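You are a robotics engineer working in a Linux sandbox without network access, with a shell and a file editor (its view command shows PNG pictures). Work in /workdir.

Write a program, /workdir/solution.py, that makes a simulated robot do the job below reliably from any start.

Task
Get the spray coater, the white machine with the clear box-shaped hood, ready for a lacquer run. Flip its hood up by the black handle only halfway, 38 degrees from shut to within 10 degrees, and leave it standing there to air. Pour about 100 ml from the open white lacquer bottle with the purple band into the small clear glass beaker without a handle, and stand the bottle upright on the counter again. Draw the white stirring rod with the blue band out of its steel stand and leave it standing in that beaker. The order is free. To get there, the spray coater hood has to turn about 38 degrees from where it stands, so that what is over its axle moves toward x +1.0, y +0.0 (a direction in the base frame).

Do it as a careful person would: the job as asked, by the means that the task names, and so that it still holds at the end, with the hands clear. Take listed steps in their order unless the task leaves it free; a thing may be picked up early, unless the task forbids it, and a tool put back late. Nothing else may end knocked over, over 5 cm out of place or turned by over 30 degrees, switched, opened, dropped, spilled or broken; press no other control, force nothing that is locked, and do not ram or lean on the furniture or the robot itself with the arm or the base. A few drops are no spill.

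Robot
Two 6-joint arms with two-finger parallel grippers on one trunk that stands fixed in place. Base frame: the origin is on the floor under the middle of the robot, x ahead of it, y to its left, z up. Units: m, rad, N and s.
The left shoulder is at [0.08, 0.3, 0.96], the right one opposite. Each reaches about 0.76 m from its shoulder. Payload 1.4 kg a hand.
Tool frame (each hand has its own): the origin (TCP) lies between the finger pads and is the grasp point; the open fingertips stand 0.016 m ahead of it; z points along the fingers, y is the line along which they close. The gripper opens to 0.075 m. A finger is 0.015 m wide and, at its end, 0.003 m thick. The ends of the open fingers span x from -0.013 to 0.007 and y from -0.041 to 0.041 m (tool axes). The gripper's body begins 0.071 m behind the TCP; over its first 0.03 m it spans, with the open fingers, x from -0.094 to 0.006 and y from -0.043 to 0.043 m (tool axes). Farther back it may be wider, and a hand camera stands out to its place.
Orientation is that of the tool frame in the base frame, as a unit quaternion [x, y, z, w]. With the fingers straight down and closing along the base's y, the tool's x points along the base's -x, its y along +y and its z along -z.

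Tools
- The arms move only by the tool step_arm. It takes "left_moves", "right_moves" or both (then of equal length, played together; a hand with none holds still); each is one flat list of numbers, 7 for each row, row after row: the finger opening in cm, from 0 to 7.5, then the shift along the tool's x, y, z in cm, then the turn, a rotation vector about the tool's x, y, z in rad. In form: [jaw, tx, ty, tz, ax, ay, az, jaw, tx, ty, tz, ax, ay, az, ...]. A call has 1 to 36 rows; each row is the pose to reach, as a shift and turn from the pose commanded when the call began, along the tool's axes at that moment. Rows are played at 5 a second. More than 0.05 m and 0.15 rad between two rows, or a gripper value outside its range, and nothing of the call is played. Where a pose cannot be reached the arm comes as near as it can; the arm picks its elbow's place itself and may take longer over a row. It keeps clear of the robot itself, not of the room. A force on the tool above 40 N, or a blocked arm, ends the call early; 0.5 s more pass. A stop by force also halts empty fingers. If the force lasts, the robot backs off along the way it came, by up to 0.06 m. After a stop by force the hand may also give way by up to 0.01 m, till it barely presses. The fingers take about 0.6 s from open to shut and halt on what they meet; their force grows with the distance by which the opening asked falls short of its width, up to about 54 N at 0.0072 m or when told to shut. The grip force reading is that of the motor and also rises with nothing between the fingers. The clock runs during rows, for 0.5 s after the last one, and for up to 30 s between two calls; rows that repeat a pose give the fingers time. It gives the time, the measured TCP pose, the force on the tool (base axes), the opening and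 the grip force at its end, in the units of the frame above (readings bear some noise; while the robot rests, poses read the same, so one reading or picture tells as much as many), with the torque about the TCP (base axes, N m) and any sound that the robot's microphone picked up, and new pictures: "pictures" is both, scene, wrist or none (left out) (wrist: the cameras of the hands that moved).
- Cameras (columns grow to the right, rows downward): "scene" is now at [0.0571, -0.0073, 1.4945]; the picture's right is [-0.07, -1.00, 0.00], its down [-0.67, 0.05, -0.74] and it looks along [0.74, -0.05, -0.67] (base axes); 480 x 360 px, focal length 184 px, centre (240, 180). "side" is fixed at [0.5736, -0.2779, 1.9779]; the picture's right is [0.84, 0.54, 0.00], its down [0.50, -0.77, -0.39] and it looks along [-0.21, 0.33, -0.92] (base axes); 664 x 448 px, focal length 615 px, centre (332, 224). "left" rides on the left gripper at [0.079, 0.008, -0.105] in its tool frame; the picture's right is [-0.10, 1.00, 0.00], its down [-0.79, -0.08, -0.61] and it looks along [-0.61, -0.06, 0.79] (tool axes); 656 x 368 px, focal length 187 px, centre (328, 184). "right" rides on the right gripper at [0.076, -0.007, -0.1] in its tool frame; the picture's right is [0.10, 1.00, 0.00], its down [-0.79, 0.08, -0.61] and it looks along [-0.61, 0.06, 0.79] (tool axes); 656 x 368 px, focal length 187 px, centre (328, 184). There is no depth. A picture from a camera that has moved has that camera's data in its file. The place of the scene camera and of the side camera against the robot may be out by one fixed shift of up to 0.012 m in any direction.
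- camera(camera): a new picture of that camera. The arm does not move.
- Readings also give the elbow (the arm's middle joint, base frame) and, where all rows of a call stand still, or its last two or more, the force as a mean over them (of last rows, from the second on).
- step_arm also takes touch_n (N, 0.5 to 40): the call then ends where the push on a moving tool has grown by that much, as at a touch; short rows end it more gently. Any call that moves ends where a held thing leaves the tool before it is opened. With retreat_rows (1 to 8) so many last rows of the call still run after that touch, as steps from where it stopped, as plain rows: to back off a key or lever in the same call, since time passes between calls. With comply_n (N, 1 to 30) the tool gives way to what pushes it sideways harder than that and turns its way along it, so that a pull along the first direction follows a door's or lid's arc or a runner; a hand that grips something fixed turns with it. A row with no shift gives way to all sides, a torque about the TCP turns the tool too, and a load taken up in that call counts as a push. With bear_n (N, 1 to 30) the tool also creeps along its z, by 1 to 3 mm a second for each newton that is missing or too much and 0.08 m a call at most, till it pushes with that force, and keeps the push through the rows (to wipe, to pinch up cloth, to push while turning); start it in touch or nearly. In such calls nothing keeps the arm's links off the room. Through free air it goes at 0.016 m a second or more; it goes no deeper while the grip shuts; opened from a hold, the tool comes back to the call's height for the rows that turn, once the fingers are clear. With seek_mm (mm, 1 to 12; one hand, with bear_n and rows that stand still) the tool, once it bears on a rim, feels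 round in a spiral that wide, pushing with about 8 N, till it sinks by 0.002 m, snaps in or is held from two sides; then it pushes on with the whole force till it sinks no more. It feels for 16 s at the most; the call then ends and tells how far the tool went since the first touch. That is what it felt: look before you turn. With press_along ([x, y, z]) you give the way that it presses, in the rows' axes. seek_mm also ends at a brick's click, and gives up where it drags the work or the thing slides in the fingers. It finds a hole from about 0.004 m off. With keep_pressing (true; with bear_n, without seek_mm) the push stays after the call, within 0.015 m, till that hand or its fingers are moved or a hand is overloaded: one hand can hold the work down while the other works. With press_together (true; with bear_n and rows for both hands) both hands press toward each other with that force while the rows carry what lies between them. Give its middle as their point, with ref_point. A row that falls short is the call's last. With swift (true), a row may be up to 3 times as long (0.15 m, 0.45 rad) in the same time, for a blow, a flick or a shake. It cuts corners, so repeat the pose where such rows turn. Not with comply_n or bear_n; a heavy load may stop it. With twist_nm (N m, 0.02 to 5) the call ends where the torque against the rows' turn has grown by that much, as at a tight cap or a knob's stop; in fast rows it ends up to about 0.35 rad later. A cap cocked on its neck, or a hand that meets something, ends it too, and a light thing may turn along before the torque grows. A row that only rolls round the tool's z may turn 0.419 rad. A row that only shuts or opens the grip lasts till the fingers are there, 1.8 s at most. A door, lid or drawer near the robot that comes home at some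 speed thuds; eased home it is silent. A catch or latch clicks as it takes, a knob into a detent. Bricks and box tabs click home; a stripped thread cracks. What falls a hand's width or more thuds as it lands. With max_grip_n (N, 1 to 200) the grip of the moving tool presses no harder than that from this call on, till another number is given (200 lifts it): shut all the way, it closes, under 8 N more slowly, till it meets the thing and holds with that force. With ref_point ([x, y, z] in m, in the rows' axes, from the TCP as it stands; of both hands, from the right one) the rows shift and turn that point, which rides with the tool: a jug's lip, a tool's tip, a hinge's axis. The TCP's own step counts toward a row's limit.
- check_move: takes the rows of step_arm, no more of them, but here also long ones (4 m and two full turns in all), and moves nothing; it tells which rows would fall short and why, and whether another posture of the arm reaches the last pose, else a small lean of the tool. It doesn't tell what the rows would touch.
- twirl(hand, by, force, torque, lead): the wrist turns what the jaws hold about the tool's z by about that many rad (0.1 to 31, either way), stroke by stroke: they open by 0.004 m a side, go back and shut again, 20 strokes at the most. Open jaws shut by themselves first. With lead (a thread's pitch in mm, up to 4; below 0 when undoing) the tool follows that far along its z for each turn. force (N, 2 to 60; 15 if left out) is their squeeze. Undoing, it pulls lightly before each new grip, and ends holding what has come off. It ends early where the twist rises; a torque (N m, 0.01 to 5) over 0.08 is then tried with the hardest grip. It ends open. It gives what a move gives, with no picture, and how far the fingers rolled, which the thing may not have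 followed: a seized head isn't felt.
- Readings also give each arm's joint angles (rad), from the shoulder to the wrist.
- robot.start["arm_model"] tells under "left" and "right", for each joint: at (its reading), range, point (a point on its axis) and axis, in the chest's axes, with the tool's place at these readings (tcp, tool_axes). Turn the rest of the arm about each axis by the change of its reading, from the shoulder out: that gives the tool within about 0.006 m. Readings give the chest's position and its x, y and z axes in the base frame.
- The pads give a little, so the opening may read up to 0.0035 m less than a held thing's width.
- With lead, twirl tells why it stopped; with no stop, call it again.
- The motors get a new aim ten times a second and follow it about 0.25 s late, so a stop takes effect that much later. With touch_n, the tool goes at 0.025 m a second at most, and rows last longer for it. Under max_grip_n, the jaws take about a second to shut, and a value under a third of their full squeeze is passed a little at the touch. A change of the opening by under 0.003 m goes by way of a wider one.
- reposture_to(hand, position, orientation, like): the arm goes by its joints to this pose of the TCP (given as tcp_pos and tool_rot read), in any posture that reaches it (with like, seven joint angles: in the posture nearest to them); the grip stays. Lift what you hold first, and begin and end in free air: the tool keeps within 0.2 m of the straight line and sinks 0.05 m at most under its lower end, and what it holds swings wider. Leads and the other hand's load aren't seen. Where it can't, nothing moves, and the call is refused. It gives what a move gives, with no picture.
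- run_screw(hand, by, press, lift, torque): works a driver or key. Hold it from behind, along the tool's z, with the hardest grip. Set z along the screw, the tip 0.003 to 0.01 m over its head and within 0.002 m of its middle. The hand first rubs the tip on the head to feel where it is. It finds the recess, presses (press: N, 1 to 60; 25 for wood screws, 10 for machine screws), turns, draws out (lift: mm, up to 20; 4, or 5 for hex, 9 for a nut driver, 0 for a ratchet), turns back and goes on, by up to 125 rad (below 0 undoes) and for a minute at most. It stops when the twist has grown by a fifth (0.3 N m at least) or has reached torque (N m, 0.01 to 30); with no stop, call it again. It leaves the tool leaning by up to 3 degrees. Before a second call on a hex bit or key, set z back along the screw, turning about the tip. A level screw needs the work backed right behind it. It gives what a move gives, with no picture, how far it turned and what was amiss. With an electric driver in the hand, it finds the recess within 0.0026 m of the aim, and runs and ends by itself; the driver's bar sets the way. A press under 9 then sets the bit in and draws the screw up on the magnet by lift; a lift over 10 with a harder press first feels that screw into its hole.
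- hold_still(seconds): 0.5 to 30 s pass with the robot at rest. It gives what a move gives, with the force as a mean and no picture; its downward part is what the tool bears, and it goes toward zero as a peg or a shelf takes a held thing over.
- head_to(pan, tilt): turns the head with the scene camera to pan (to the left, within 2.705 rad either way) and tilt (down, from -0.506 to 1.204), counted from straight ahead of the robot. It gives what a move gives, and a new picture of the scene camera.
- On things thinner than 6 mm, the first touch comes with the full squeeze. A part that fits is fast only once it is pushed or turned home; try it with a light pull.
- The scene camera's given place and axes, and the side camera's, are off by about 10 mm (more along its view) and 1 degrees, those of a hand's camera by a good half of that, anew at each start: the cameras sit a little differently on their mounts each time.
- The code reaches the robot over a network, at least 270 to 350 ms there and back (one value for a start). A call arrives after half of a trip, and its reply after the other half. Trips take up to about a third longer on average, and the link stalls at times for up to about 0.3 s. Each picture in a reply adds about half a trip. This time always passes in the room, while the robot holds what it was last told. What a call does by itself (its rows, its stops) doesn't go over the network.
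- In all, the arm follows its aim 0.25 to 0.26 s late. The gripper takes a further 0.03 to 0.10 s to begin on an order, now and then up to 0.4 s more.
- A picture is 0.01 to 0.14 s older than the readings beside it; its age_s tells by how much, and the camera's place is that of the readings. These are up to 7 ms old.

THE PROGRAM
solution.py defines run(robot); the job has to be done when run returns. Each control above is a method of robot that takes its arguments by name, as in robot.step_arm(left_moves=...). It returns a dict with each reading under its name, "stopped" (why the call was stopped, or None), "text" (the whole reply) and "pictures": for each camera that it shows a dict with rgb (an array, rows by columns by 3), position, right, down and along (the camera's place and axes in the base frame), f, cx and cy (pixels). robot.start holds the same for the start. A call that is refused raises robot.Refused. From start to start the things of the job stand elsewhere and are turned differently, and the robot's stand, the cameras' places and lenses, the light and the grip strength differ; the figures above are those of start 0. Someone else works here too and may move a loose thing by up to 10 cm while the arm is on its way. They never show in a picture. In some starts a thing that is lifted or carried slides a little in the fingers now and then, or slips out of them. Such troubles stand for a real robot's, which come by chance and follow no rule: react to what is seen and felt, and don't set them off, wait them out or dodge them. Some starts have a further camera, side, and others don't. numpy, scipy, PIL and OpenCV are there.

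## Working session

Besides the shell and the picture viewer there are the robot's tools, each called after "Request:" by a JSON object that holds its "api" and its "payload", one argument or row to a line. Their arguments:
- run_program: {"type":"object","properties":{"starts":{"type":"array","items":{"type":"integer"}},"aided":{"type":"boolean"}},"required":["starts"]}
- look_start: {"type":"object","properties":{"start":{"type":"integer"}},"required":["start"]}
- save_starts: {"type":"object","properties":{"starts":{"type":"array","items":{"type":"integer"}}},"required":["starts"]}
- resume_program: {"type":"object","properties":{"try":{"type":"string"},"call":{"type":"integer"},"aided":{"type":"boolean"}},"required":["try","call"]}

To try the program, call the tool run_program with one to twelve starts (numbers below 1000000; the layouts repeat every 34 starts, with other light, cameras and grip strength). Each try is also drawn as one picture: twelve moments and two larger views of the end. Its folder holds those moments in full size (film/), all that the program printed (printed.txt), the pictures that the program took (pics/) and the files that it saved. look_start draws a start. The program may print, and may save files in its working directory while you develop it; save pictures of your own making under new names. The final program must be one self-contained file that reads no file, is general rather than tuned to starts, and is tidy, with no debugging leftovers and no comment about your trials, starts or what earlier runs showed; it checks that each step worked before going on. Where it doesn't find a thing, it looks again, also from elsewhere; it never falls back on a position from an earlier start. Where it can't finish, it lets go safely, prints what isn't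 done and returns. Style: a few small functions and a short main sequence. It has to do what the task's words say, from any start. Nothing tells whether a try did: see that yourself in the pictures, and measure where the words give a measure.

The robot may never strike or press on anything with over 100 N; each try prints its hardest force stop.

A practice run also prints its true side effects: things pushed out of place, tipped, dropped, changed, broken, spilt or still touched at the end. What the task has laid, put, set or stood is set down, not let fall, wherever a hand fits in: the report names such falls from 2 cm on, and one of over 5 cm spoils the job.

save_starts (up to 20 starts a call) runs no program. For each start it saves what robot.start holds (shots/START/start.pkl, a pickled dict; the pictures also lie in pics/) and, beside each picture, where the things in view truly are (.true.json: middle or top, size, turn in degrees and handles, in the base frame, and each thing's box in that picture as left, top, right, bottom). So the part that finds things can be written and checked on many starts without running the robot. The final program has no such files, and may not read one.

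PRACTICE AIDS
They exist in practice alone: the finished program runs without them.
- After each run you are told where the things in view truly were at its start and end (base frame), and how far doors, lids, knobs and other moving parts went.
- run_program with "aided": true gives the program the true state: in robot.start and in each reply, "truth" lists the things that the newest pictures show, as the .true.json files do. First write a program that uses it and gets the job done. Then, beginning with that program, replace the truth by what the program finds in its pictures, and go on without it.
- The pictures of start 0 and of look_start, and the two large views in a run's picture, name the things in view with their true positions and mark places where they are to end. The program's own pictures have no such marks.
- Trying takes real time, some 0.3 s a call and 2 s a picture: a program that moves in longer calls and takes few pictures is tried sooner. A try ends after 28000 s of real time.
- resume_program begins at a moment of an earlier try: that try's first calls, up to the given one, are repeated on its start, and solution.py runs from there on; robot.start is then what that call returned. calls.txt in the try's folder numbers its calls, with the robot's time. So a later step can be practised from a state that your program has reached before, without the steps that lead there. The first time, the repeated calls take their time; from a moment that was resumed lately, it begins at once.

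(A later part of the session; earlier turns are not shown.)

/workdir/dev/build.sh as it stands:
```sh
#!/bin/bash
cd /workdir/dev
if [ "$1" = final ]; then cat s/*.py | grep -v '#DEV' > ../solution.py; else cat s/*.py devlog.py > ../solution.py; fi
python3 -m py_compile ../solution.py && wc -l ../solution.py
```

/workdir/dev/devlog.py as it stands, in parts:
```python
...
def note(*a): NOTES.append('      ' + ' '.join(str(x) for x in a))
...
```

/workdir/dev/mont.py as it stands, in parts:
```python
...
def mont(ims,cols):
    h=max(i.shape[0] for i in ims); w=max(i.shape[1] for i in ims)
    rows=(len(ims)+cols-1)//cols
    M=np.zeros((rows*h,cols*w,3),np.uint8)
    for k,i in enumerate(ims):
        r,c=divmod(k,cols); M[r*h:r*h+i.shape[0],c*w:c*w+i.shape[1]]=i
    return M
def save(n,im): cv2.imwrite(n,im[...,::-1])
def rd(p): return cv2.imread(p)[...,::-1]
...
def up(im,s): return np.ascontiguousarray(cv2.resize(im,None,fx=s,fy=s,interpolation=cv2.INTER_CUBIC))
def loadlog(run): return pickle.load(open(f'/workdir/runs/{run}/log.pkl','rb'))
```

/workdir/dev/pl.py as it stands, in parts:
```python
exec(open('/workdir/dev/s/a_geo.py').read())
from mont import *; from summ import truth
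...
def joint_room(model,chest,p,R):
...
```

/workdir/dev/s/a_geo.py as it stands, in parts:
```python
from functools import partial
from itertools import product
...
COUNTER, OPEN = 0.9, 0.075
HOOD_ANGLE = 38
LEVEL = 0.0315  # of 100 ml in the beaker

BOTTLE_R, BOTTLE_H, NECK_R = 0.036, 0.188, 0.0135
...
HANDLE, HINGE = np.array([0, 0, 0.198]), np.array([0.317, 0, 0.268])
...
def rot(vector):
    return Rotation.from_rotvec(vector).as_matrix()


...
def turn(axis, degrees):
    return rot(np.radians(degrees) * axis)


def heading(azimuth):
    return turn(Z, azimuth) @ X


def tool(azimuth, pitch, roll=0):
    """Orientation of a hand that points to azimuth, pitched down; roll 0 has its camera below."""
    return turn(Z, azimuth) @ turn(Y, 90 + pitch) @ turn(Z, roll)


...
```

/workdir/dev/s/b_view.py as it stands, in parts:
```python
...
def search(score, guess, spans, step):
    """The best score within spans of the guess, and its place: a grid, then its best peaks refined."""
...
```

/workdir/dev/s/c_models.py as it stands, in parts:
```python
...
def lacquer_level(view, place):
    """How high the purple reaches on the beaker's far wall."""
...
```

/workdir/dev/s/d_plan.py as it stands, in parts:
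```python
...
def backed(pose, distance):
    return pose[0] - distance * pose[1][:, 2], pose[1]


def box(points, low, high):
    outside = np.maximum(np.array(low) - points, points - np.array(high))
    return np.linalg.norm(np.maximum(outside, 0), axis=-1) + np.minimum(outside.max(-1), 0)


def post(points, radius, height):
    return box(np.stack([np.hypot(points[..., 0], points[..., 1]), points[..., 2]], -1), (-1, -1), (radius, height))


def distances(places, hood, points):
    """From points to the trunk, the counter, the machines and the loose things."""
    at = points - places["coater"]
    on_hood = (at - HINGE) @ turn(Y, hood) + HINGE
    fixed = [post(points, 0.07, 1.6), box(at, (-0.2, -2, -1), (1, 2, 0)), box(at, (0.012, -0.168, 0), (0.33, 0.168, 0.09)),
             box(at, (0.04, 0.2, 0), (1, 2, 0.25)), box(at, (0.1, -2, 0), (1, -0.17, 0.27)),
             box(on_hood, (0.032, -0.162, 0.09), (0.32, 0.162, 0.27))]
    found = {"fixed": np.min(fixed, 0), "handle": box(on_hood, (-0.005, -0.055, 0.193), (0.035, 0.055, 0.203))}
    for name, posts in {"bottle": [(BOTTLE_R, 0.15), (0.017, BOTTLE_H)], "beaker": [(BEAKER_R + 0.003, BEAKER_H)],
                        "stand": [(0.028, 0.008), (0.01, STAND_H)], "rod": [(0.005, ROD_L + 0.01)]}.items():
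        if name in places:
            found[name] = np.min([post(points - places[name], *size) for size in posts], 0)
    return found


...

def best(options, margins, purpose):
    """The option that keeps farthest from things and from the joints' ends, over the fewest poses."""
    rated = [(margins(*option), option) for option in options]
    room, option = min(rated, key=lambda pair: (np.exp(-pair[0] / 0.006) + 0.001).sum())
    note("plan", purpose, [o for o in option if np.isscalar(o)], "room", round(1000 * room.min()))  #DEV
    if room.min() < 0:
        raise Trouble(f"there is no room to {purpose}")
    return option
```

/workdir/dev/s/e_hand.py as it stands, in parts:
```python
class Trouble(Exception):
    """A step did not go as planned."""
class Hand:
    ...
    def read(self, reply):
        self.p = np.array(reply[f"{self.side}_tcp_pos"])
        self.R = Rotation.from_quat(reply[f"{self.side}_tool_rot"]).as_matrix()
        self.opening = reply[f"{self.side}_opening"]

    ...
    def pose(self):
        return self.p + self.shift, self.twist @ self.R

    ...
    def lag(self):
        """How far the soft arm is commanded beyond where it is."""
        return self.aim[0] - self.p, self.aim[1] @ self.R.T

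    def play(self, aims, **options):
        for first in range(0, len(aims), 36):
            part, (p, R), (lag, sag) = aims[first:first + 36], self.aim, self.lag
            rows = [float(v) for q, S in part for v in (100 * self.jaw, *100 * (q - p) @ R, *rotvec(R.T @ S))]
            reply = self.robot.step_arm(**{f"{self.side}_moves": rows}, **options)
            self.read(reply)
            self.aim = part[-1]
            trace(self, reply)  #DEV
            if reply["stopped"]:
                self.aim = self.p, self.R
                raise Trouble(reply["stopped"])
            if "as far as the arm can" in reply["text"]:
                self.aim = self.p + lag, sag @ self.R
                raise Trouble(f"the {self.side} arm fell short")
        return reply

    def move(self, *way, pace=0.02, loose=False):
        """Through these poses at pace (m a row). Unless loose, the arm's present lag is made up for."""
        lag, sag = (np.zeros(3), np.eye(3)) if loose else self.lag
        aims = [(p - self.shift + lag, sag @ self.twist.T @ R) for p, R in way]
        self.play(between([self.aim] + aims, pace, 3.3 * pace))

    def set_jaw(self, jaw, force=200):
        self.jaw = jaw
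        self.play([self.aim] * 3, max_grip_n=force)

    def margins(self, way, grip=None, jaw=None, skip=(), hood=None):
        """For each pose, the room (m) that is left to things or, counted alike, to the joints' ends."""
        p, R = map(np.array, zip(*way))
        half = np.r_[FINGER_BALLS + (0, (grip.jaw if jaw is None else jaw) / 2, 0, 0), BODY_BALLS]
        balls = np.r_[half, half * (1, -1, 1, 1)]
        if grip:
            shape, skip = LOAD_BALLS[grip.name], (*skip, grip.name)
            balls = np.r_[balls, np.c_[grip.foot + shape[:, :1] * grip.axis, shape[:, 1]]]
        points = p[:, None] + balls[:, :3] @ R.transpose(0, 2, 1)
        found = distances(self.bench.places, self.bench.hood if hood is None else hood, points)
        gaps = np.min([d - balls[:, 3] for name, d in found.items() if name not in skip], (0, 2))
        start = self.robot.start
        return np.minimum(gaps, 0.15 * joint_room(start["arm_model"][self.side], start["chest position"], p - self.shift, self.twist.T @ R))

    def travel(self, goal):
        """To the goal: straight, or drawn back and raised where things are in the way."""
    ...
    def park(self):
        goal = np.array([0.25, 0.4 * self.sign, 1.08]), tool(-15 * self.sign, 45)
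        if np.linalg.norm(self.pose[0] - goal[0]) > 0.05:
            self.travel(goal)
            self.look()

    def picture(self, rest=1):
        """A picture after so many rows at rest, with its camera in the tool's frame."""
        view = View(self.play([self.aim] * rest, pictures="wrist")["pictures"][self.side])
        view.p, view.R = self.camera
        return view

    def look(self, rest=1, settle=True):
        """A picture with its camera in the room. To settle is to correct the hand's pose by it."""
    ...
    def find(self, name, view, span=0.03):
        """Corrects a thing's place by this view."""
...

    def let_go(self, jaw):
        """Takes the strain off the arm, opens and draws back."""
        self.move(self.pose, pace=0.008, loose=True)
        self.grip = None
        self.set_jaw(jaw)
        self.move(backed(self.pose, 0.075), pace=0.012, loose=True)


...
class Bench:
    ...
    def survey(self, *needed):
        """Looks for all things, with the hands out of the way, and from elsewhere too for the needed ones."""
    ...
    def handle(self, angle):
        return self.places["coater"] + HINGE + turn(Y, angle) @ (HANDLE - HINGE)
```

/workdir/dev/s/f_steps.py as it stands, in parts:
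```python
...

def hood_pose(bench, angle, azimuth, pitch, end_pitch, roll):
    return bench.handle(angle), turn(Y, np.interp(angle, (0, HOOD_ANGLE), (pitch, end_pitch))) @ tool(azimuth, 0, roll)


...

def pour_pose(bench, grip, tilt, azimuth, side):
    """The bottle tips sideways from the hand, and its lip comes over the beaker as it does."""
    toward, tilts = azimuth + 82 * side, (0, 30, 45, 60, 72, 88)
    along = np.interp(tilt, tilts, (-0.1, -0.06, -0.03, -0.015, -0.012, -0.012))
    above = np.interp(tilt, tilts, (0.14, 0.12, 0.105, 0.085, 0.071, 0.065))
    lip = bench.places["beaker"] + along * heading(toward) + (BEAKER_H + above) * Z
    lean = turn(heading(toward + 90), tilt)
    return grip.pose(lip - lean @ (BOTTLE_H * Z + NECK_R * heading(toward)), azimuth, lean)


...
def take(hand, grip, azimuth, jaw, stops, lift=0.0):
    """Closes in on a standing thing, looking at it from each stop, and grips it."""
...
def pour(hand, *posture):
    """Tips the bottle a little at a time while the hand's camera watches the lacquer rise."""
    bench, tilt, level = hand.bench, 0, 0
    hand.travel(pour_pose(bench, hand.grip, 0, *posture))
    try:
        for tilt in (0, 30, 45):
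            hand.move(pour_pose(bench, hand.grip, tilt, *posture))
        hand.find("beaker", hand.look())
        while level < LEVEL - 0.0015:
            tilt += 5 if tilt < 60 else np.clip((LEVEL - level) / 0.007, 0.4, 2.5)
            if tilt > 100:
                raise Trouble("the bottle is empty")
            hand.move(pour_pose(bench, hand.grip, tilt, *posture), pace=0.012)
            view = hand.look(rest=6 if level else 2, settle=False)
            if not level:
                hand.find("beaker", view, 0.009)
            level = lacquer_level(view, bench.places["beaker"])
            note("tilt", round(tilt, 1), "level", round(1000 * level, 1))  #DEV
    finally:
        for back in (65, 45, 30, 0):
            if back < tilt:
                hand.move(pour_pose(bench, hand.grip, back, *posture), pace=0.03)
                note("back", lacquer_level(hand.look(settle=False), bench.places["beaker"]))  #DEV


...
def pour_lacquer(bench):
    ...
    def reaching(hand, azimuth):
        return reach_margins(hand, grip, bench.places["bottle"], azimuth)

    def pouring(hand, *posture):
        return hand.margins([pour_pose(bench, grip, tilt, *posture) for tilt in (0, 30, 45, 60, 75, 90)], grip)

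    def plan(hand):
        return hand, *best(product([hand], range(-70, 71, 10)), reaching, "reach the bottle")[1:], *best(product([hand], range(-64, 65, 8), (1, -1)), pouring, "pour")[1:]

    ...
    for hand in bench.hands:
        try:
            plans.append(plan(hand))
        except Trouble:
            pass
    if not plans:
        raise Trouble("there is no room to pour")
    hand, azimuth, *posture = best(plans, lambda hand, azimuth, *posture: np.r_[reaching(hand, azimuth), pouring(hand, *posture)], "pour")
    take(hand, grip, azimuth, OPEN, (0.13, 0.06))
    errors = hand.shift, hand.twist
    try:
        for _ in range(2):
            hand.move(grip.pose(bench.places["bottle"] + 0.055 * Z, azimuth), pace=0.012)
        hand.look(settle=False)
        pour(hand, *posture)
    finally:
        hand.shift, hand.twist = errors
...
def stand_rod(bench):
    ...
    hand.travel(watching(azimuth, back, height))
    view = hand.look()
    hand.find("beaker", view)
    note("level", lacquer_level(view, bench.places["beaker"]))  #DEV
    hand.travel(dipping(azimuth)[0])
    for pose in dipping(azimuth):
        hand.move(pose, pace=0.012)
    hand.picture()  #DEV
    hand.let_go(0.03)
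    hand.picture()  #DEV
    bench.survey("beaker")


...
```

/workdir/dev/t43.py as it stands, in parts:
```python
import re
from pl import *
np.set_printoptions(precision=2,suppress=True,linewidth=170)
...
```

```bash
cd /workdir/dev; python3 - <<'E'
s=open('s/d_plan.py').read()
s=s.replace('''    fixed = [post(points, 0.07, 1.6), box(at, (-0.2, -2, -1), (1, 2, 0)), box(at, (0.012, -0.168, 0), (0.33, 0.168, 0.09)),
             box(at, (0.04, 0.2, 0), (1, 2, 0.25)), box(at, (0.1, -2, 0), (1, -0.17, 0.27)),
             box(on_hood, (0.032, -0.162, 0.09), (0.32, 0.162, 0.27))]
    found = {"fixed": np.min(fixed, 0), "handle": box(on_hood, (-0.005, -0.055, 0.193), (0.035, 0.055, 0.203))}
''','''    fixed = [post(points, 0.07, 1.6), box(at, (-0.2, -2, -1), (1, 2, 0)), box(at, (0.012, -0.168, 0), (0.33, 0.168, 0.09)),
             box(at, (0.04, 0.2, 0), (1, 2, 0.25)), box(at, (0.1, -2, 0), (1, -0.17, 0.27))]
    hood = [box(on_hood, (0.032, -0.162, 0.09), (0.32, 0.162, 0.27)), box(on_hood, (-0.005, -0.055, 0.193), (0.035, 0.055, 0.203))]
    found = {"fixed": np.min(fixed, 0), "hood": np.min(hood, 0)}
''')
s=s.replace("def best(options, margins, purpose):","def best(options, margins, purpose=None):").replace("    if room.min() < 0:","    if purpose and room.min() < 0:")
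open('s/d_plan.py','w').write(s)
s=open('s/e_hand.py').read()
s=s.replace("part, (p, R), (lag, sag) = aims[first:first + 36], self.aim, self.lag","part, (p, R) = aims[first:first + 36], self.aim")
s=s.replace('''            if "as far as the arm can" in reply["text"]:
                self.aim = self.p + lag, sag @ self.R
''','''            if short := re.search(r"as far as the arm can: rows? (\\d+)", reply["text"]):
                self.aim = part[int(short[1]) - 1]
''')
s=s.replace("def margins(self, way, grip=None, jaw=None, skip=(), hood=None):","def margins(self, way, grip=None, jaw=None, skip=()):").replace("self.bench.hood if hood is None else hood","self.bench.hood")
s=s.replace('''            self.travel(goal)
            self.look()
''','''            self.travel(goal)
            self.look()
            if np.linalg.norm(self.lag[0]) > 0.012:
                self.aim = self.p, self.R
''')
s=s.replace('''    def let_go(self, jaw):
        """Takes the strain off the arm, opens and draws back."""
        self.move(self.pose, pace=0.008, loose=True)
        self.grip = None
        self.set_jaw(jaw)
        self.move(backed(self.pose, 0.075), pace=0.012, loose=True)
''','''    def let_go(self, jaw, away=0.075, bear=0):
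        """Takes the strain off the arm, all but a rise of bear (m), opens and draws back."""
        p, R = self.pose
        self.move((p + bear * Z, R), pace=0.01, loose=True)
        self.grip = None
        self.set_jaw(jaw)
        self.move(backed((p, R), 0.01), backed((p, R), away), pace=0.012, loose=True)
''')
open('s/e_hand.py','w').write(s)
s=open('s/a_geo.py').read()
s=s.replace("from functools","import re\nfrom functools")
open('s/a_geo.py','w').write(s)
s=open('s/f_steps.py').read()
a=s.index("def hood_pose"); b=s.index("def pour_pose")
s=s[:a]+'''def hood_pose(bench, angle, azimuth, pitch, last_pitch, roll):
    """A hand on the handle. It points the more upward the higher that is, so as to stay in reach."""
    return bench.handle(angle), turn(Y, pitch + (last_pitch - pitch) * angle / (HOOD_ANGLE + HOOD_LEAD)) @ tool(azimuth, 0, roll)


def held_angle(hand):
    """The hood's angle, told from the hand that holds its handle."""
    (x, _, z), (x0, _, z0) = hand.pose[0] - hand.bench.places["coater"] - HINGE, HANDLE - HINGE
    return np.degrees(np.arctan2(z, -x) - np.arctan2(z0, -x0))


def raise_hood(bench):
    bench.survey("hood")
    if abs(bench.hood - HOOD_ANGLE) < 5:
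        return

    def margins(hand, *posture):
        way = [backed(hood_pose(bench, bench.hood, *posture), d) for d in (0.11, 0.07, 0.03, 0)]
        way += [hood_pose(bench, angle, *posture) for angle in np.linspace(bench.hood, HOOD_ANGLE + HOOD_LEAD + 2, 5)]
        return hand.margins(way, jaw=0.035, skip=["hood"])

    postures = product(bench.hands, (0, -15, 15, -30, 30), (15, 25, 35, 45), (-18, -28), (90, -90))
    hand, *posture = best(postures, margins, "reach the handle")
    hand.jaw, aim = 0.035, bench.hood
    grasp = hood_pose(bench, aim, *posture)
    hand.travel(backed(grasp, 0.11))
    for distance in (0.055, 0.002):
        hand.look()
        hand.move(backed(grasp, distance), pace=0.012)
    try:
        hand.set_jaw(0, force=10)
        if not 0.005 < hand.opening < 0.02:
            raise Trouble("the fingers missed the handle")
        for _ in range(20):
            bench.hood = held_angle(hand)
            note("hood", bench.hood.round(1), "aim", round(aim, 1))  #DEV
            if abs(bench.hood - HOOD_ANGLE) < 2:
                break
            aim += np.clip(0.7 * (HOOD_ANGLE - bench.hood), -5, 5)
            hand.move(hood_pose(bench, aim, *posture), pace=0.01, loose=True)
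    finally:
        bench.hood = held_angle(hand)
        hand.let_go(0.03, bear=0.02 * (aim > bench.hood + 4))
    bench.survey("hood")
    if abs(bench.hood - HOOD_ANGLE) > 5:
        raise Trouble(f"the hood stands at {bench.hood:.0f} degrees")


'''+s[b:]
s=s.replace('''        while level < LEVEL - 0.0015:
            tilt += 5 if tilt < 60 else np.clip((LEVEL - level) / 0.007, 0.4, 2.5)
''','''        while level + 0.1 * rise < LEVEL - 0.001:
            tilt += 5 if tilt < 60 else np.clip((LEVEL - level - 0.5 * rise) / 0.006, 0.1, 2.5)
''').replace('''            if not level:
                hand.find("beaker", view, 0.009)
            level = lacquer_level(view, bench.places["beaker"])
''','''            if not level:
                hand.find("beaker", view, 0.009)
            rise = lacquer_level(view, bench.places["beaker"]) - level
            level += rise
''').replace("bench, tilt, level = hand.bench, 0, 0","bench, tilt, level, rise = hand.bench, 0, 0, 0")
s=s.replace('''                note("back", lacquer_level(hand.look(settle=False), bench.places["beaker"]))  #DEV''','''                if back == 65: note("back", lacquer_level(hand.look(settle=False), bench.places["beaker"]))  #DEV''')
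a=s.index("    def plan(hand):"); b=s.index("    take(hand, grip, azimuth, OPEN")
s=s[:a]+'''    plans = [best(product([hand], range(-70, 71, 10)), reaching) + best(product([hand], range(-64, 65, 8), (1, -1)), pouring)[1:]
             for hand in bench.hands]
    hand, azimuth, *posture = best(plans, lambda hand, azimuth, *posture: np.r_[reaching(hand, azimuth), pouring(hand, *posture)], "pour")
'''+s[b:]
s=s.replace('''    hand.let_go(0.03)
    hand.picture()  #DEV
''','''    hand.let_go(0.03, away=0.11)
    bench.places["rod"] = bench.places["beaker"] - 0.075 * heading(azimuth)
    hand.picture()  #DEV
''')
open('s/f_steps.py','w').write(s)
s=open('s/a_geo.py').read()
s=s.replace("HOOD_ANGLE = 38\n","HOOD_ANGLE = 38\nHOOD_LEAD = 16  # degrees by which the soft arm's aim runs ahead of the hood\n")
open('s/a_geo.py','w').write(s)
E
./build.sh
```

```text
786 ../solution.py
```

Request:
{"api": "run_program", "payload": {
  "starts": [0],
  "aided": true
}}

```text
start 0: the program ran to its end; ended at 223 s after 109 calls; force stops 0; side effects: none; picture: runs/009_start0/film.png
truly, at the start (base frame, m): spray coater hood middle [0.727, 0.07, 1.112], turned to -0.0 degrees (shut 0.0, open 75.0); lacquer bottle middle [0.433, -0.146, 0.994], turned -60.0 degrees; lab beaker middle [0.476, 0.059, 0.947], turned -90.0 degrees; wash counter top [0.5, -0.1, 0.9], turned -90.0 degrees; stirring rod middle [0.445, 0.174, 1.008], turned -180.0 degrees; stirring rod stand middle [0.445, 0.174, 0.937], turned -180.0 degrees; lid middle [0.52, -0.26, 0.908], turned -180.0 degrees; potting mould middle [0.5, 0.482, 0.925], turned -90.0 degrees; spray coater power switch middle [0.603, 0.202, 0.946], turned to -7.0 degrees (shut -7.0, open 7.0); spray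 coater start button middle [0.604, 0.154, 0.946], slid to -0.0 (shut 0.0, open 0.003); spray coater stop button middle [0.604, 0.104, 0.946], slid to -0.0 (shut 0.0, open 0.003); measuring jug middle [0.5, 0.642, 0.972], turned -90.0 degrees; wash cupboard second door middle [0.41, 0.365, 0.493], turned to 0.0 degrees (shut 0.0, open 95.0); vacuum chamber pump switch middle [0.633, 0.552, 0.943], turned to -7.0 degrees (shut -7.0, open 7.0); wash cupboard third door middle [0.41, -0.125, 0.493], turned to 0.0 degrees (shut 0.0, open 95.0); vacuum chamber power switch middle [0.633, 0.596, 0.943], turned to -7.0 degrees (shut -7.0, open 7.0)
truly, at the end (base frame, m): spray coater hood middle [0.722, 0.07, 1.128], turned to 5.2 degrees (shut 0.0, open 75.0); lacquer bottle middle [0.433, -0.147, 0.994], turned -61.0 degrees; lab beaker middle [0.481, 0.056, 0.947], turned -90.0 degrees; wash counter top [0.5, -0.1, 0.9], turned -90.0 degrees; stirring rod middle [0.461, 0.069, 0.991], turned -162.0 degrees; potting mould middle [0.5, 0.482, 0.925], turned -90.0 degrees; lid middle [0.52, -0.26, 0.908], turned -180.0 degrees; stirring rod stand middle [0.444, 0.174, 0.937], turned 180.0 degrees; measuring jug middle [0.5, 0.642, 0.972], turned -90.0 degrees; vacuum chamber pump switch middle [0.633, 0.552, 0.943], turned to -7.0 degrees (shut -7.0, open 7.0); spray coater power switch middle [0.603, 0.202, 0.946], turned to -7.0 degrees (shut -7.0, open 7.0); circuit board middle [0.5, -0.7, 0.908], turned -180.0 degrees; vacuum chamber power switch middle [0.633, 0.596, 0.943], turned to -7.0 degrees (shut -7.0, open 7.0); spray coater start button middle [0.604, 0.154, 0.946], slid to -0.0 (shut 0.0, open 0.003)
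truly, parts that move: spray coater hood turns from 0 (shut) to 75 (open) degrees: -0 at the start, -0 to 5.4 on the way, 5.2 at the end; spray coater power switch turns from -7 (shut) to 7 (open) degrees: -7 at the start, -7 to -7 on the way, -7 at the end; spray coater start button slides from 0 (shut) to 3 (open) mm: -0 at the start, -0 to -0 on the way, -0 at the end; spray coater stop button slides from 0 (shut) to 3 (open) mm: -0 at the start, -0 to -0 on the way, -0 at the end; wash cupboard second door turns from 0 (shut) to 95 (open) degrees: 0 at the start, 0 to 0 on the way, 0 at the end; vacuum chamber pump switch turns from -7 (shut) to 7 (open) degrees: -7 at the start, -7 to -7 on the way, -7 at the end; wash cupboard third door turns from 0 (shut) to 95 (open) degrees: 0 at the start, 0 to 0 on the way, 0 at the end; vacuum chamber power switch turns from -7 (shut) to 7 (open) degrees: -7 at the start, -7 to -7 on the way, -7 at the end
raise_hood: stopped in row 4 (left hand): the arm was blocked (hand on something outside); the commanded pose is now the measured one
```

```bash
cd /workdir; cat runs/009_start0/notes.txt | grep -v 'look/picture\|held\|look right\|coater' | cut -c1-170 | sed -n '12,200p' | grep -v 'pour/move\|find beaker'
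```

```text
      plan reach the handle [0, 35, -28, -90] room 23
      plan move [] room 12
 10 t25 raise_hood/travel/move l p[ 499   65 1157] lag[ 1 -2 -1] sag[-0.2 -0.1  0.2] op35.2 
      look left shift [-14.9  -4.1  17.1] twist [-3.7 -3.1  1.6]
 12 t29 raise_hood/move l p[ 551   74 1107] lag[ 4 -1  2] sag[-0.1 -0.5  0.1] op35.2 
      look left shift [-14.3  -5.8  16.5] twist [-3.6 -3.2  1.4]
 14 t33 raise_hood/move l p[ 597   76 1080] lag[ 4 -1  1] sag[-0.2 -0.8 -0.1] op35.2 
 15 t36 raise_hood/set_jaw l p[ 598   76 1081] lag[2 0 1] sag[-0.  -0.2  0. ] op9.5 
      hood -0.2 aim -0.5
 16 t38 raise_hood/move l p[ 598   74 1081] lag[-5  3 25] sag[-0.1 -2.8  0.2] op9.5 
      hood -0.0 aim 4.5
 17 t40 raise_hood/move l p[ 598   74 1082] lag[-8  3 53] sag[-0.5 -6.2 -0.3] op9.5 
      hood 0.0 aim 9.5
 18 t41 raise_hood/move l p[ 597   74 1088] lag[-7  3 75] sag[-1.5 -9.4 -0.2] op9.9 
      hood 1.1 aim 14.5
 19 t43 raise_hood/move l p[ 594   74 1107] lag[-2  3 84] sag[ -3.5 -12.    0.6] op11.3 
      hood 4.5 aim 19.5
 20 t45 raise_hood/move l p[ 595   75 1112] lag[  2   1 107] sag[ -6.  -16.3   0.3] op12.3 
      hood 5.4 aim 24.5
 21 t47 raise_hood/move l p[ 594   75 1109] lag[ 10   2 137] sag[ -8.4 -22.3   0.6] op13.2 stopped in row 4 (left hand): the arm was blocked (hand on something outside); 
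 22 t48 raise_hood/let_go/move l p[ 594   75 1110] lag[ 0  0 20] sag[-0.8 -2.   0. ] op13.8 
 23 t50 raise_hood/let_go/set_jaw l p[ 595   74 1118] lag[-1  1 12] sag[-0.8 -1.   0.3] op29.9 
 24 t53 raise_hood/let_go/move l p[ 530   75 1142] lag[-5 -1 -4] sag[-0.5  1.6  0.4] op29.6 
      plan move [] room 46
 25 t57 pour_lacquer/survey/park/travel/move l p[ 269  408 1064] lag[-4 -2 -1] sag[-0.6  1.3  0.1] op29.6 
      look left shift [-39.4  27.2  13.1] twist [ 0.5 -2.9  2.2]
      spot hood 0.79 5.5
      spot beaker 0.71 [470.6  57.5 900. ]
      spot bottle 0.57 [ 429.3 -148.8  900. ]
      spot rod 0.56 [440.1 176.2 900. ]
      plan None [0] room 63
      plan None [-48, 1] room 21
      plan None [0] room 71
      plan None [64, -1] room 21
      plan pour [0, 64, -1] room 21
      plan move [] room 46
 28 t67 pour_lacquer/take/travel/move r p[ 308 -148 1023] lag[-1  0  1] sag[0.3 0.1 0.1] op75.0 
      find bottle 0.61 [8.  4.1 1.7]
 30 t72 pour_lacquer/take/move r p[ 383 -149  992] lag[3 3 8] sag[ 0.7 -0.6  0.5] op75.0 
      find bottle 0.66 [-12.5  -3.2  -1.7]
 32 t76 pour_lacquer/take/move r p[ 437 -147  976] lag[4 3 8] sag[ 0.6 -0.5  0.5] op75.0 
 33 t78 pour_lacquer/take/set_jaw r p[ 438 -147  976] lag[3 2 8] sag[ 0.6 -0.6  0.3] op71.2 
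 34 t79 pour_lacquer/take/picture r p[ 438 -147  976] lag[3 2 8] sag[ 0.6 -0.6  0.3] op71.2 
 35 t81 pour_lacquer/move r p[ 428 -151  998] lag[13  6 42] sag[ 3.9 -6.6 -0.5] op71.2 
 36 t83 pour_lacquer/move r p[ 438 -146 1023] lag[13  5 49] sag[ 4.9 -8.1 -0.7] op71.2 
      plan move [] room 33
 38 t90 pour_lacquer/pour/travel/move r p[ 379   85 1026] lag[ 8 11 44] sag[ 6.  -5.9  1. ] op71.2 
      tilt 50 level 0
      tilt 55 level 0
      tilt 60 level 0
      tilt 62.5 level 0
      tilt 65.0 level 0
      tilt 67.5 level 0
      tilt 70.0 level 0
      tilt 72.5 level 0
      tilt 75.0 level 0
      tilt 77.5 level 4.5
      tilt 80.0 level 15.0
      tilt 81.9 level 26.5
      tilt 82.0 level 31.0
      back 0.031000000000000034
      plan move [] room 23
 74 t155 pour_lacquer/put_bottle/travel/move r p[ 428 -144 1028] lag[11  5 30] sag[ 3.1 -5.1 -0.2] op71.0 
 76 t158 pour_lacquer/put_bottle/move r p[ 434 -147 1002] lag[11  5 27] sag[ 2.7 -4.9 -0.6] op71.0 
 77 t159 pour_lacquer/put_bottle/move r p[ 436 -147  986] lag[10  5 27] sag[ 2.7 -4.8 -0.4] op71.0 
 78 t162 pour_lacquer/put_bottle/move r p[ 436 -148  976] lag[-1  1 -5] sag[-0.   0.9  0.3] op71.0 
 79 t163 pour_lacquer/put_bottle/let_go/move r p[ 437 -148  976] lag[0 0 0] sag[0.  0.3 0. ] op71.0 
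 80 t164 pour_lacquer/put_bottle/let_go/set_jaw r p[ 437 -149  976] lag[-1  1  0] sag[-0.1  0.3  0.1] op74.9 
 81 t166 pour_lacquer/put_bottle/let_go/move r p[ 368 -147 1002] lag[-2 -1  1] sag[0.3 0.1 0. ] op74.9 
      plan move [] room 36
 82 t169 stand_rod/survey/park/travel/move r p[ 260 -398 1070] lag[ 3 -1  6] sag[ 0.3 -0.4  0.7] op74.9 
      spot hood 0.79 5.5
      spot beaker 0.53 [472.   58.5 900. ]
      spot bottle 0.58 [ 428.1 -149.5  900. ]
      spot rod 0.56 [440.1 176.  900. ]
      plan reach the rod [-45] room 61
      plan move [] room 52
 85 t176 stand_rod/take/travel/move l p[ 407  224 1114] lag[ 0 -3  1] sag[-1.   0.6  0.2] op44.5 
      look left shift [-11.3   3.8   7.7] twist [-1.2 -2.7  2.3]
      find rod 0.4 [ 7.  -7.  -1.7]
 87 t180 stand_rod/take/move l p[ 420  204 1088] lag[-2 -2 -5] sag[-0.5  1.7  0.4] op44.5 
      look left shift [-12.3   4.3  10. ] twist [-1.6 -2.4  2.1]
      find rod 0.39 [-5.3  5.3  1.7]
 89 t184 stand_rod/take/move l p[ 455  170 1040] lag[-3 -2 -7] sag[-0.5  1.7  0.2] op44.5 
 90 t186 stand_rod/take/set_jaw l p[ 456  170 1039] lag[-3 -2 -7] sag[-0.6  1.6  0.3] op6.0 
 91 t187 stand_rod/take/picture l p[ 456  170 1039] lag[-3 -2 -7] sag[-0.6  1.6  0.3] op6.0 
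 92 t189 stand_rod/move l p[ 455  171 1054] lag[-3 -3 -2] sag[-0.6  1.4  0.2] op6.0 
 93 t190 stand_rod/move l p[ 454  170 1090] lag[-2 -2 -3] sag[-0.7  1.3  0.1] op6.0 
 94 t192 stand_rod/move l p[ 454  170 1140] lag[-1 -2 -4] sag[-0.8  1.4  0. ] op6.0 
 95 t193 stand_rod/picture l p[ 454  170 1140] lag[-1 -2 -4] sag[-0.8  1.4  0. ] op6.0 
      plan dip the rod [-30, 0.19, 0.125] room 32
      plan move [] room 47
 96 t197 stand_rod/travel/move l p[ 321  148 1152] lag[-2 -1  0] sag[-0.5  1.4  0.4] op6.0 
      look left shift [-17.7  -3.2  10.9] twist [-3.1 -2.8  2.1]
      level 0.03500000000000004
      plan move [] room 22
 98 t202 stand_rod/travel/move l p[ 459   79 1136] lag[ 0 -1 -4] sag[-0.4  0.9  0.1] op6.0 
 99 t203 stand_rod/move l p[ 460   77 1130] lag[ 1  0 -2] sag[-0.5  0.8  0.3] op6.0 
100 t205 stand_rod/move l p[ 467   77 1090] lag[-1  0 -4] sag[-0.5  1.   0.2] op6.0 
101 t207 stand_rod/move l p[ 475   72 1028] lag[-3 -1 -5] sag[-0.6  1.   0. ] op6.0 
102 t208 stand_rod/move l p[ 478   70 1024] lag[ -6  -1 -18] sag[ 0.4  3.1 -0.2] op6.0 
103 t209 stand_rod/picture l p[ 478   70 1024] lag[ -6  -1 -18] sag[ 0.4  3.1 -0.2] op6.0 
104 t211 stand_rod/let_go/move l p[ 478   71 1024] lag[-1  0 -1] sag[-0.4  0.5  0.2] op6.0 
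105 t212 stand_rod/let_go/set_jaw l p[ 478   71 1024] lag[-1 -1 -1] sag[-0.3  0.4  0.3] op29.9 
106 t215 stand_rod/let_go/move l p[ 391  124 1059] lag[-5 -1 -6] sag[0.  1.6 0. ] op29.9 
107 t216 stand_rod/picture l p[ 391  124 1059] lag[-5 -1 -6] sag[0.  1.6 0. ] op29.9 
      plan move [] room 44
108 t220 stand_rod/survey/park/travel/move l p[ 272  406 1070] lag[-5 -3 -1] sag[-0.3  0.9 -0. ] op29.9 
      look left shift [-44.2  30.6  15.8] twist [ 0.5 -2.8  2.1]
      spot hood 0.79 5.6
      spot beaker 0.59 [477.3  55.5 900. ]
      spot bottle 0.58 [ 427.8 -150.2  900. ]
      spot rod 0.38 [437.6 175.8 900. ]
cpu 36
```

```bash
cd /workdir/dev; cat > t43.py <<'E'
import re
from pl import *
np.set_printoptions(precision=2,suppress=True,linewidth=200)
run=sys.argv[1]; L=loadlog(run); M=L[0][1]['arm_model']; chest=L[0][1]['chest position']; s=sys.argv[4] if len(sys.argv)>4 else 'left'
N={int(l[:3]):l for l in open(f'../runs/{run}/notes.txt') if re.match(r'\s*\d+ t\d',l)}
def jac(model,q):
    free=np.ptp(model['range'],axis=1)>0
    at,span,points,axes=(np.array(model[k])[free] for k in('at','range','point','axis'))
    Mx,t,P,A=np.eye(3),np.array(chest),[],[]
    for point,axis,angle in zip(points,axes,q-at):
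        P.append(Mx@point+t); A.append(Mx@axis); Mx=Mx@rot(angle*axis); t=P[-1]-Mx@point
    tcp=Mx@model['tcp']+t; A=np.array(A)
    return np.c_[np.cross(A,tcp-np.array(P)),A]
for i in range(int(sys.argv[2]),int(sys.argv[3])):
    r=L[i-1][1]
    lag,sag=[np.array(x.split(),float) for x in re.findall(r'(?:lag|sag)\[([^\]]*)\]',N[i])]
    p=np.array(r[s+'_tcp_pos']); R=Rotation.from_quat(r[s+'_tool_rot']).as_matrix()
    rm,q=joint_room(M[s],chest,np.array([p,p+lag/1000]),np.array([R,rot(np.radians(sag))@R]))
    J=jac(M[s],q[0]); tau=J@np.r_[r[s+'_force'],r[s+'_moment']]
    print(i,'q',np.degrees(q[0]).round(),'dq',np.degrees(q[1]-q[0]).round(1),'tau',tau.round(1),r[s+'_force'],r[s+'_moment'],r[s+'_finger_force'],[x['now'] for x in r.get('truth',[]) if 'hood' in x['name']])
E
python3 t43.py 009_start0 15 24; python3 t43.py 008_start0 15 26; python3 -c "
from mont import *
import glob
F=sorted(glob.glob('/workdir/runs/009_start0/film/*')); print([f[-10:] for f in F])
L=loadlog('009_start0')
save('/tmp/a.png',mont([up(rd(F[2])[40:220,100:400],2),up(rd(F[3])[40:220,100:400],2),L[12][1]['pictures']['left']['rgb'],L[24+1][1]['pictures']['left']['rgb'],L[96][1]['pictures']['left']['rgb'],L[102][1]['pictures']['left']['rgb'],L[106][1]['pictures']['left']['rgb'],L[85][1]['pictures']['left']['rgb'],up(L[-1][1]['pictures']['scene']['rgb'][60:240,100:400],2)],3))"
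```

```text
15 q [ 24.  28.  66.  37. 110. 102.] dq [-0.1  0.4 -0.6  0.  -0.  -0.1] tau [ 0.3 -0.6  0.2  0.4  0.  -0. ] [-3.6, 0.8, 0.2] [0.01, -0.1, 0.08] 10.7 [-0.0]
16 q [ 25.  26.  71.  31. 110. 101.] dq [ 0.2 -2.6  0.2 -0.4  1.  -0.6] tau [ 0.   1.2 -2.1 -2.2 -0.2  0.5] [13.2, -5.7, 1.2] [-0.09, 0.15, 0.03] 11.3 [0.0]
17 q [ 25.  24.  75.  27. 111. 100.] dq [ 0.4 -4.5 -0.6 -1.4  1.3 -1.9] tau [-1.   3.4  0.8 -0.3  0.1  0.3] [8.7, -2.1, -3.9] [-0.18, 0.19, 0.13] 11.4 [0.0]
18 q [ 25.  23.  78.  23. 112.  98.] dq [ 0.4 -5.2 -1.6 -3.3  1.5 -2.4] tau [-0.8  5.9  1.9 -0.1 -0.2  0.4] [12.8, -4.3, -7.3] [-0.37, 0.25, 0.19] 13.3 [1.0]
19 q [ 25.  21.  78.  20. 112.  95.] dq [ 0.3 -4.5 -1.7 -6.7  1.6 -1.6] tau [-0.1  4.3  1.  -0.3 -0.2  0.4] [10.4, -4.6, -4.5] [-0.29, 0.21, 0.23] 13.2 [4.4]
20 q [ 25.  21.  79.  19. 113.  92.] dq [  0.1  -4.3  -2.6 -11.    0.9  -1.4] tau [ 0.7  5.6  5.5  2.7 -0.2 -0. ] [-4.4, -0.1, -11.5] [-0.39, -0.07, 0.35] 11.2 [5.4]
21 q [ 25.  21.  79.  19. 113.  90.] dq [ -0.4  -3.6  -4.2 -16.7   0.7  -1.8] tau [-0.1  1.2  0.8  0.4 -0.   0.1] [0.9, -0.4, -1.7] [-0.06, 0.15, 0.1] 9.3 [5.3]
22 q [ 25.  22.  75.  24. 113.  90.] dq [ 0.  -0.7 -1.7  0.3  0.1 -0.1] tau [-0.4  3.3  3.6  1.8  0.  -0.1] [-3.6, 2.0, -7.4] [-0.29, -0.11, 0.1] 11.8 [5.3]
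23 q [ 25.  22.  74.  24. 113.  90.] dq [-0.  -0.6 -0.9  0.4  0.1  0.4] tau [ 0.3  1.3  1.   0.3 -0.1  0.1] [0.0, -0.7, -2.7] [-0.19, -0.15, 0.07] 1.0 [5.3]
15 q [ 30.  29.  67.  27. 101. -78.] dq [-0.1  0.7 -0.8 -0.5  0.2 -0. ] tau [-0.4 -1.1  0.4  0.6  0.4  0.1] [-5.2, 3.0, 0.3] [-0.05, -0.13, -0.04] 20.6 [-0.0]
16 q [ 30.  29.  69.  26. 101. -78.] dq [ 0.3 -1.8 -0.2  0.1  1.2 -0.5] tau [ 0.6  0.5 -2.1 -1.9 -0.5 -0.3] [11.1, -6.2, 2.3] [0.07, 0.18, 0.16] 20.4 [-0.0]
17 q [ 31.  29.  69.  26. 101. -78.] dq [ 0.5 -3.  -1.3 -0.   2.1 -1.3] tau [-1.3  2.7  0.4 -0.5 -0.1  0.1] [8.5, -1.6, -2.7] [-0.11, 0.17, 0.17] 20.5 [0.0]
18 q [ 31.  29.  68.  27. 101. -79.] dq [ 0.8 -3.8 -2.5 -0.6  2.6 -1.9] tau [-2.2  7.5  6.2  2.8  0.1  0.8] [-0.2, 3.8, -13.8] [-0.16, 0.03, 0.2] 20.8 [0.4]
19 q [ 31.  29.  66.  29. 102. -79.] dq [ 0.7 -3.8 -3.3 -2.5  2.8 -3.2] tau [-0.6  5.7  1.4 -0.8 -0.9  0.3] [14.0, -5.2, -6.4] [-0.35, 0.2, 0.15] 21.2 [2.1]
20 q [ 31.  29.  59.  35. 102. -79.] dq [ 0.5 -3.1 -2.3 -5.5  2.7 -3.7] tau [-0.7  5.4  4.8  2.3 -0.3  0.8] [-2.9, 2.6, -11.3] [-0.41, -0.11, 0.01] 20.4 [6.7]
21 q [ 31.  29.  57.  36. 102. -79.] dq [ 0.3 -3.  -2.7 -8.3  2.8 -5.1] tau [-1.6  6.1  6.6  3.9  0.2  1.3] [-8.3, 6.1, -14.5] [-0.46, 0.09, 0.29] 20.7 [8.4]
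22 q [ 31.  32.  48.  43. 102. -80.] dq [  0.   -2.   -3.2 -10.3   2.1  -5.6] tau [ 0.1  4.1  3.7  2.1 -0.2  1. ] [-4.1, 0.8, -8.6] [-0.36, 0.25, 0.44] 21.7 [11.9]
23 q [ 31.  35.  39.  48. 103. -81.] dq [ -0.4  -1.3  -3.4 -13.2   1.6  -6.2] tau [-0.7  4.2  6.   5.1  0.4  1.6] [-17.4, 8.0, -15.1] [-0.46, 0.08, 0.41] 23.7 [14.9]
24 q [ 31.  43.  20.  56. 103. -83.] dq [ -0.7   0.7  -6.  -12.1   0.7  -5.5] tau [ 1.   1.3  1.6  1.7 -0.   0.8] [-7.0, 0.4, -4.9] [-0.25, 0.17, 0.42] 20.9 [24.8]
25 q [ 31.  43.  17.  55. 103. -83.] dq [ -1.2  -2.3   4.1 -19.8  -0.1  -7.6] tau [ 1.9 -1.9 -0.9  0.  -0.3  0.5] [-5.3, -1.6, 1.5] [-0.37, 0.18, 0.15] 20.6 [24.9]
['/00_0s.png', '01_14s.png', '02_30s.png', '03_48s.png', '04_67s.png', '05_90s.png', '6_101s.png', '7_121s.png', '8_145s.png', '9_173s.png', '0_208s.png', '1_223s.png']
```

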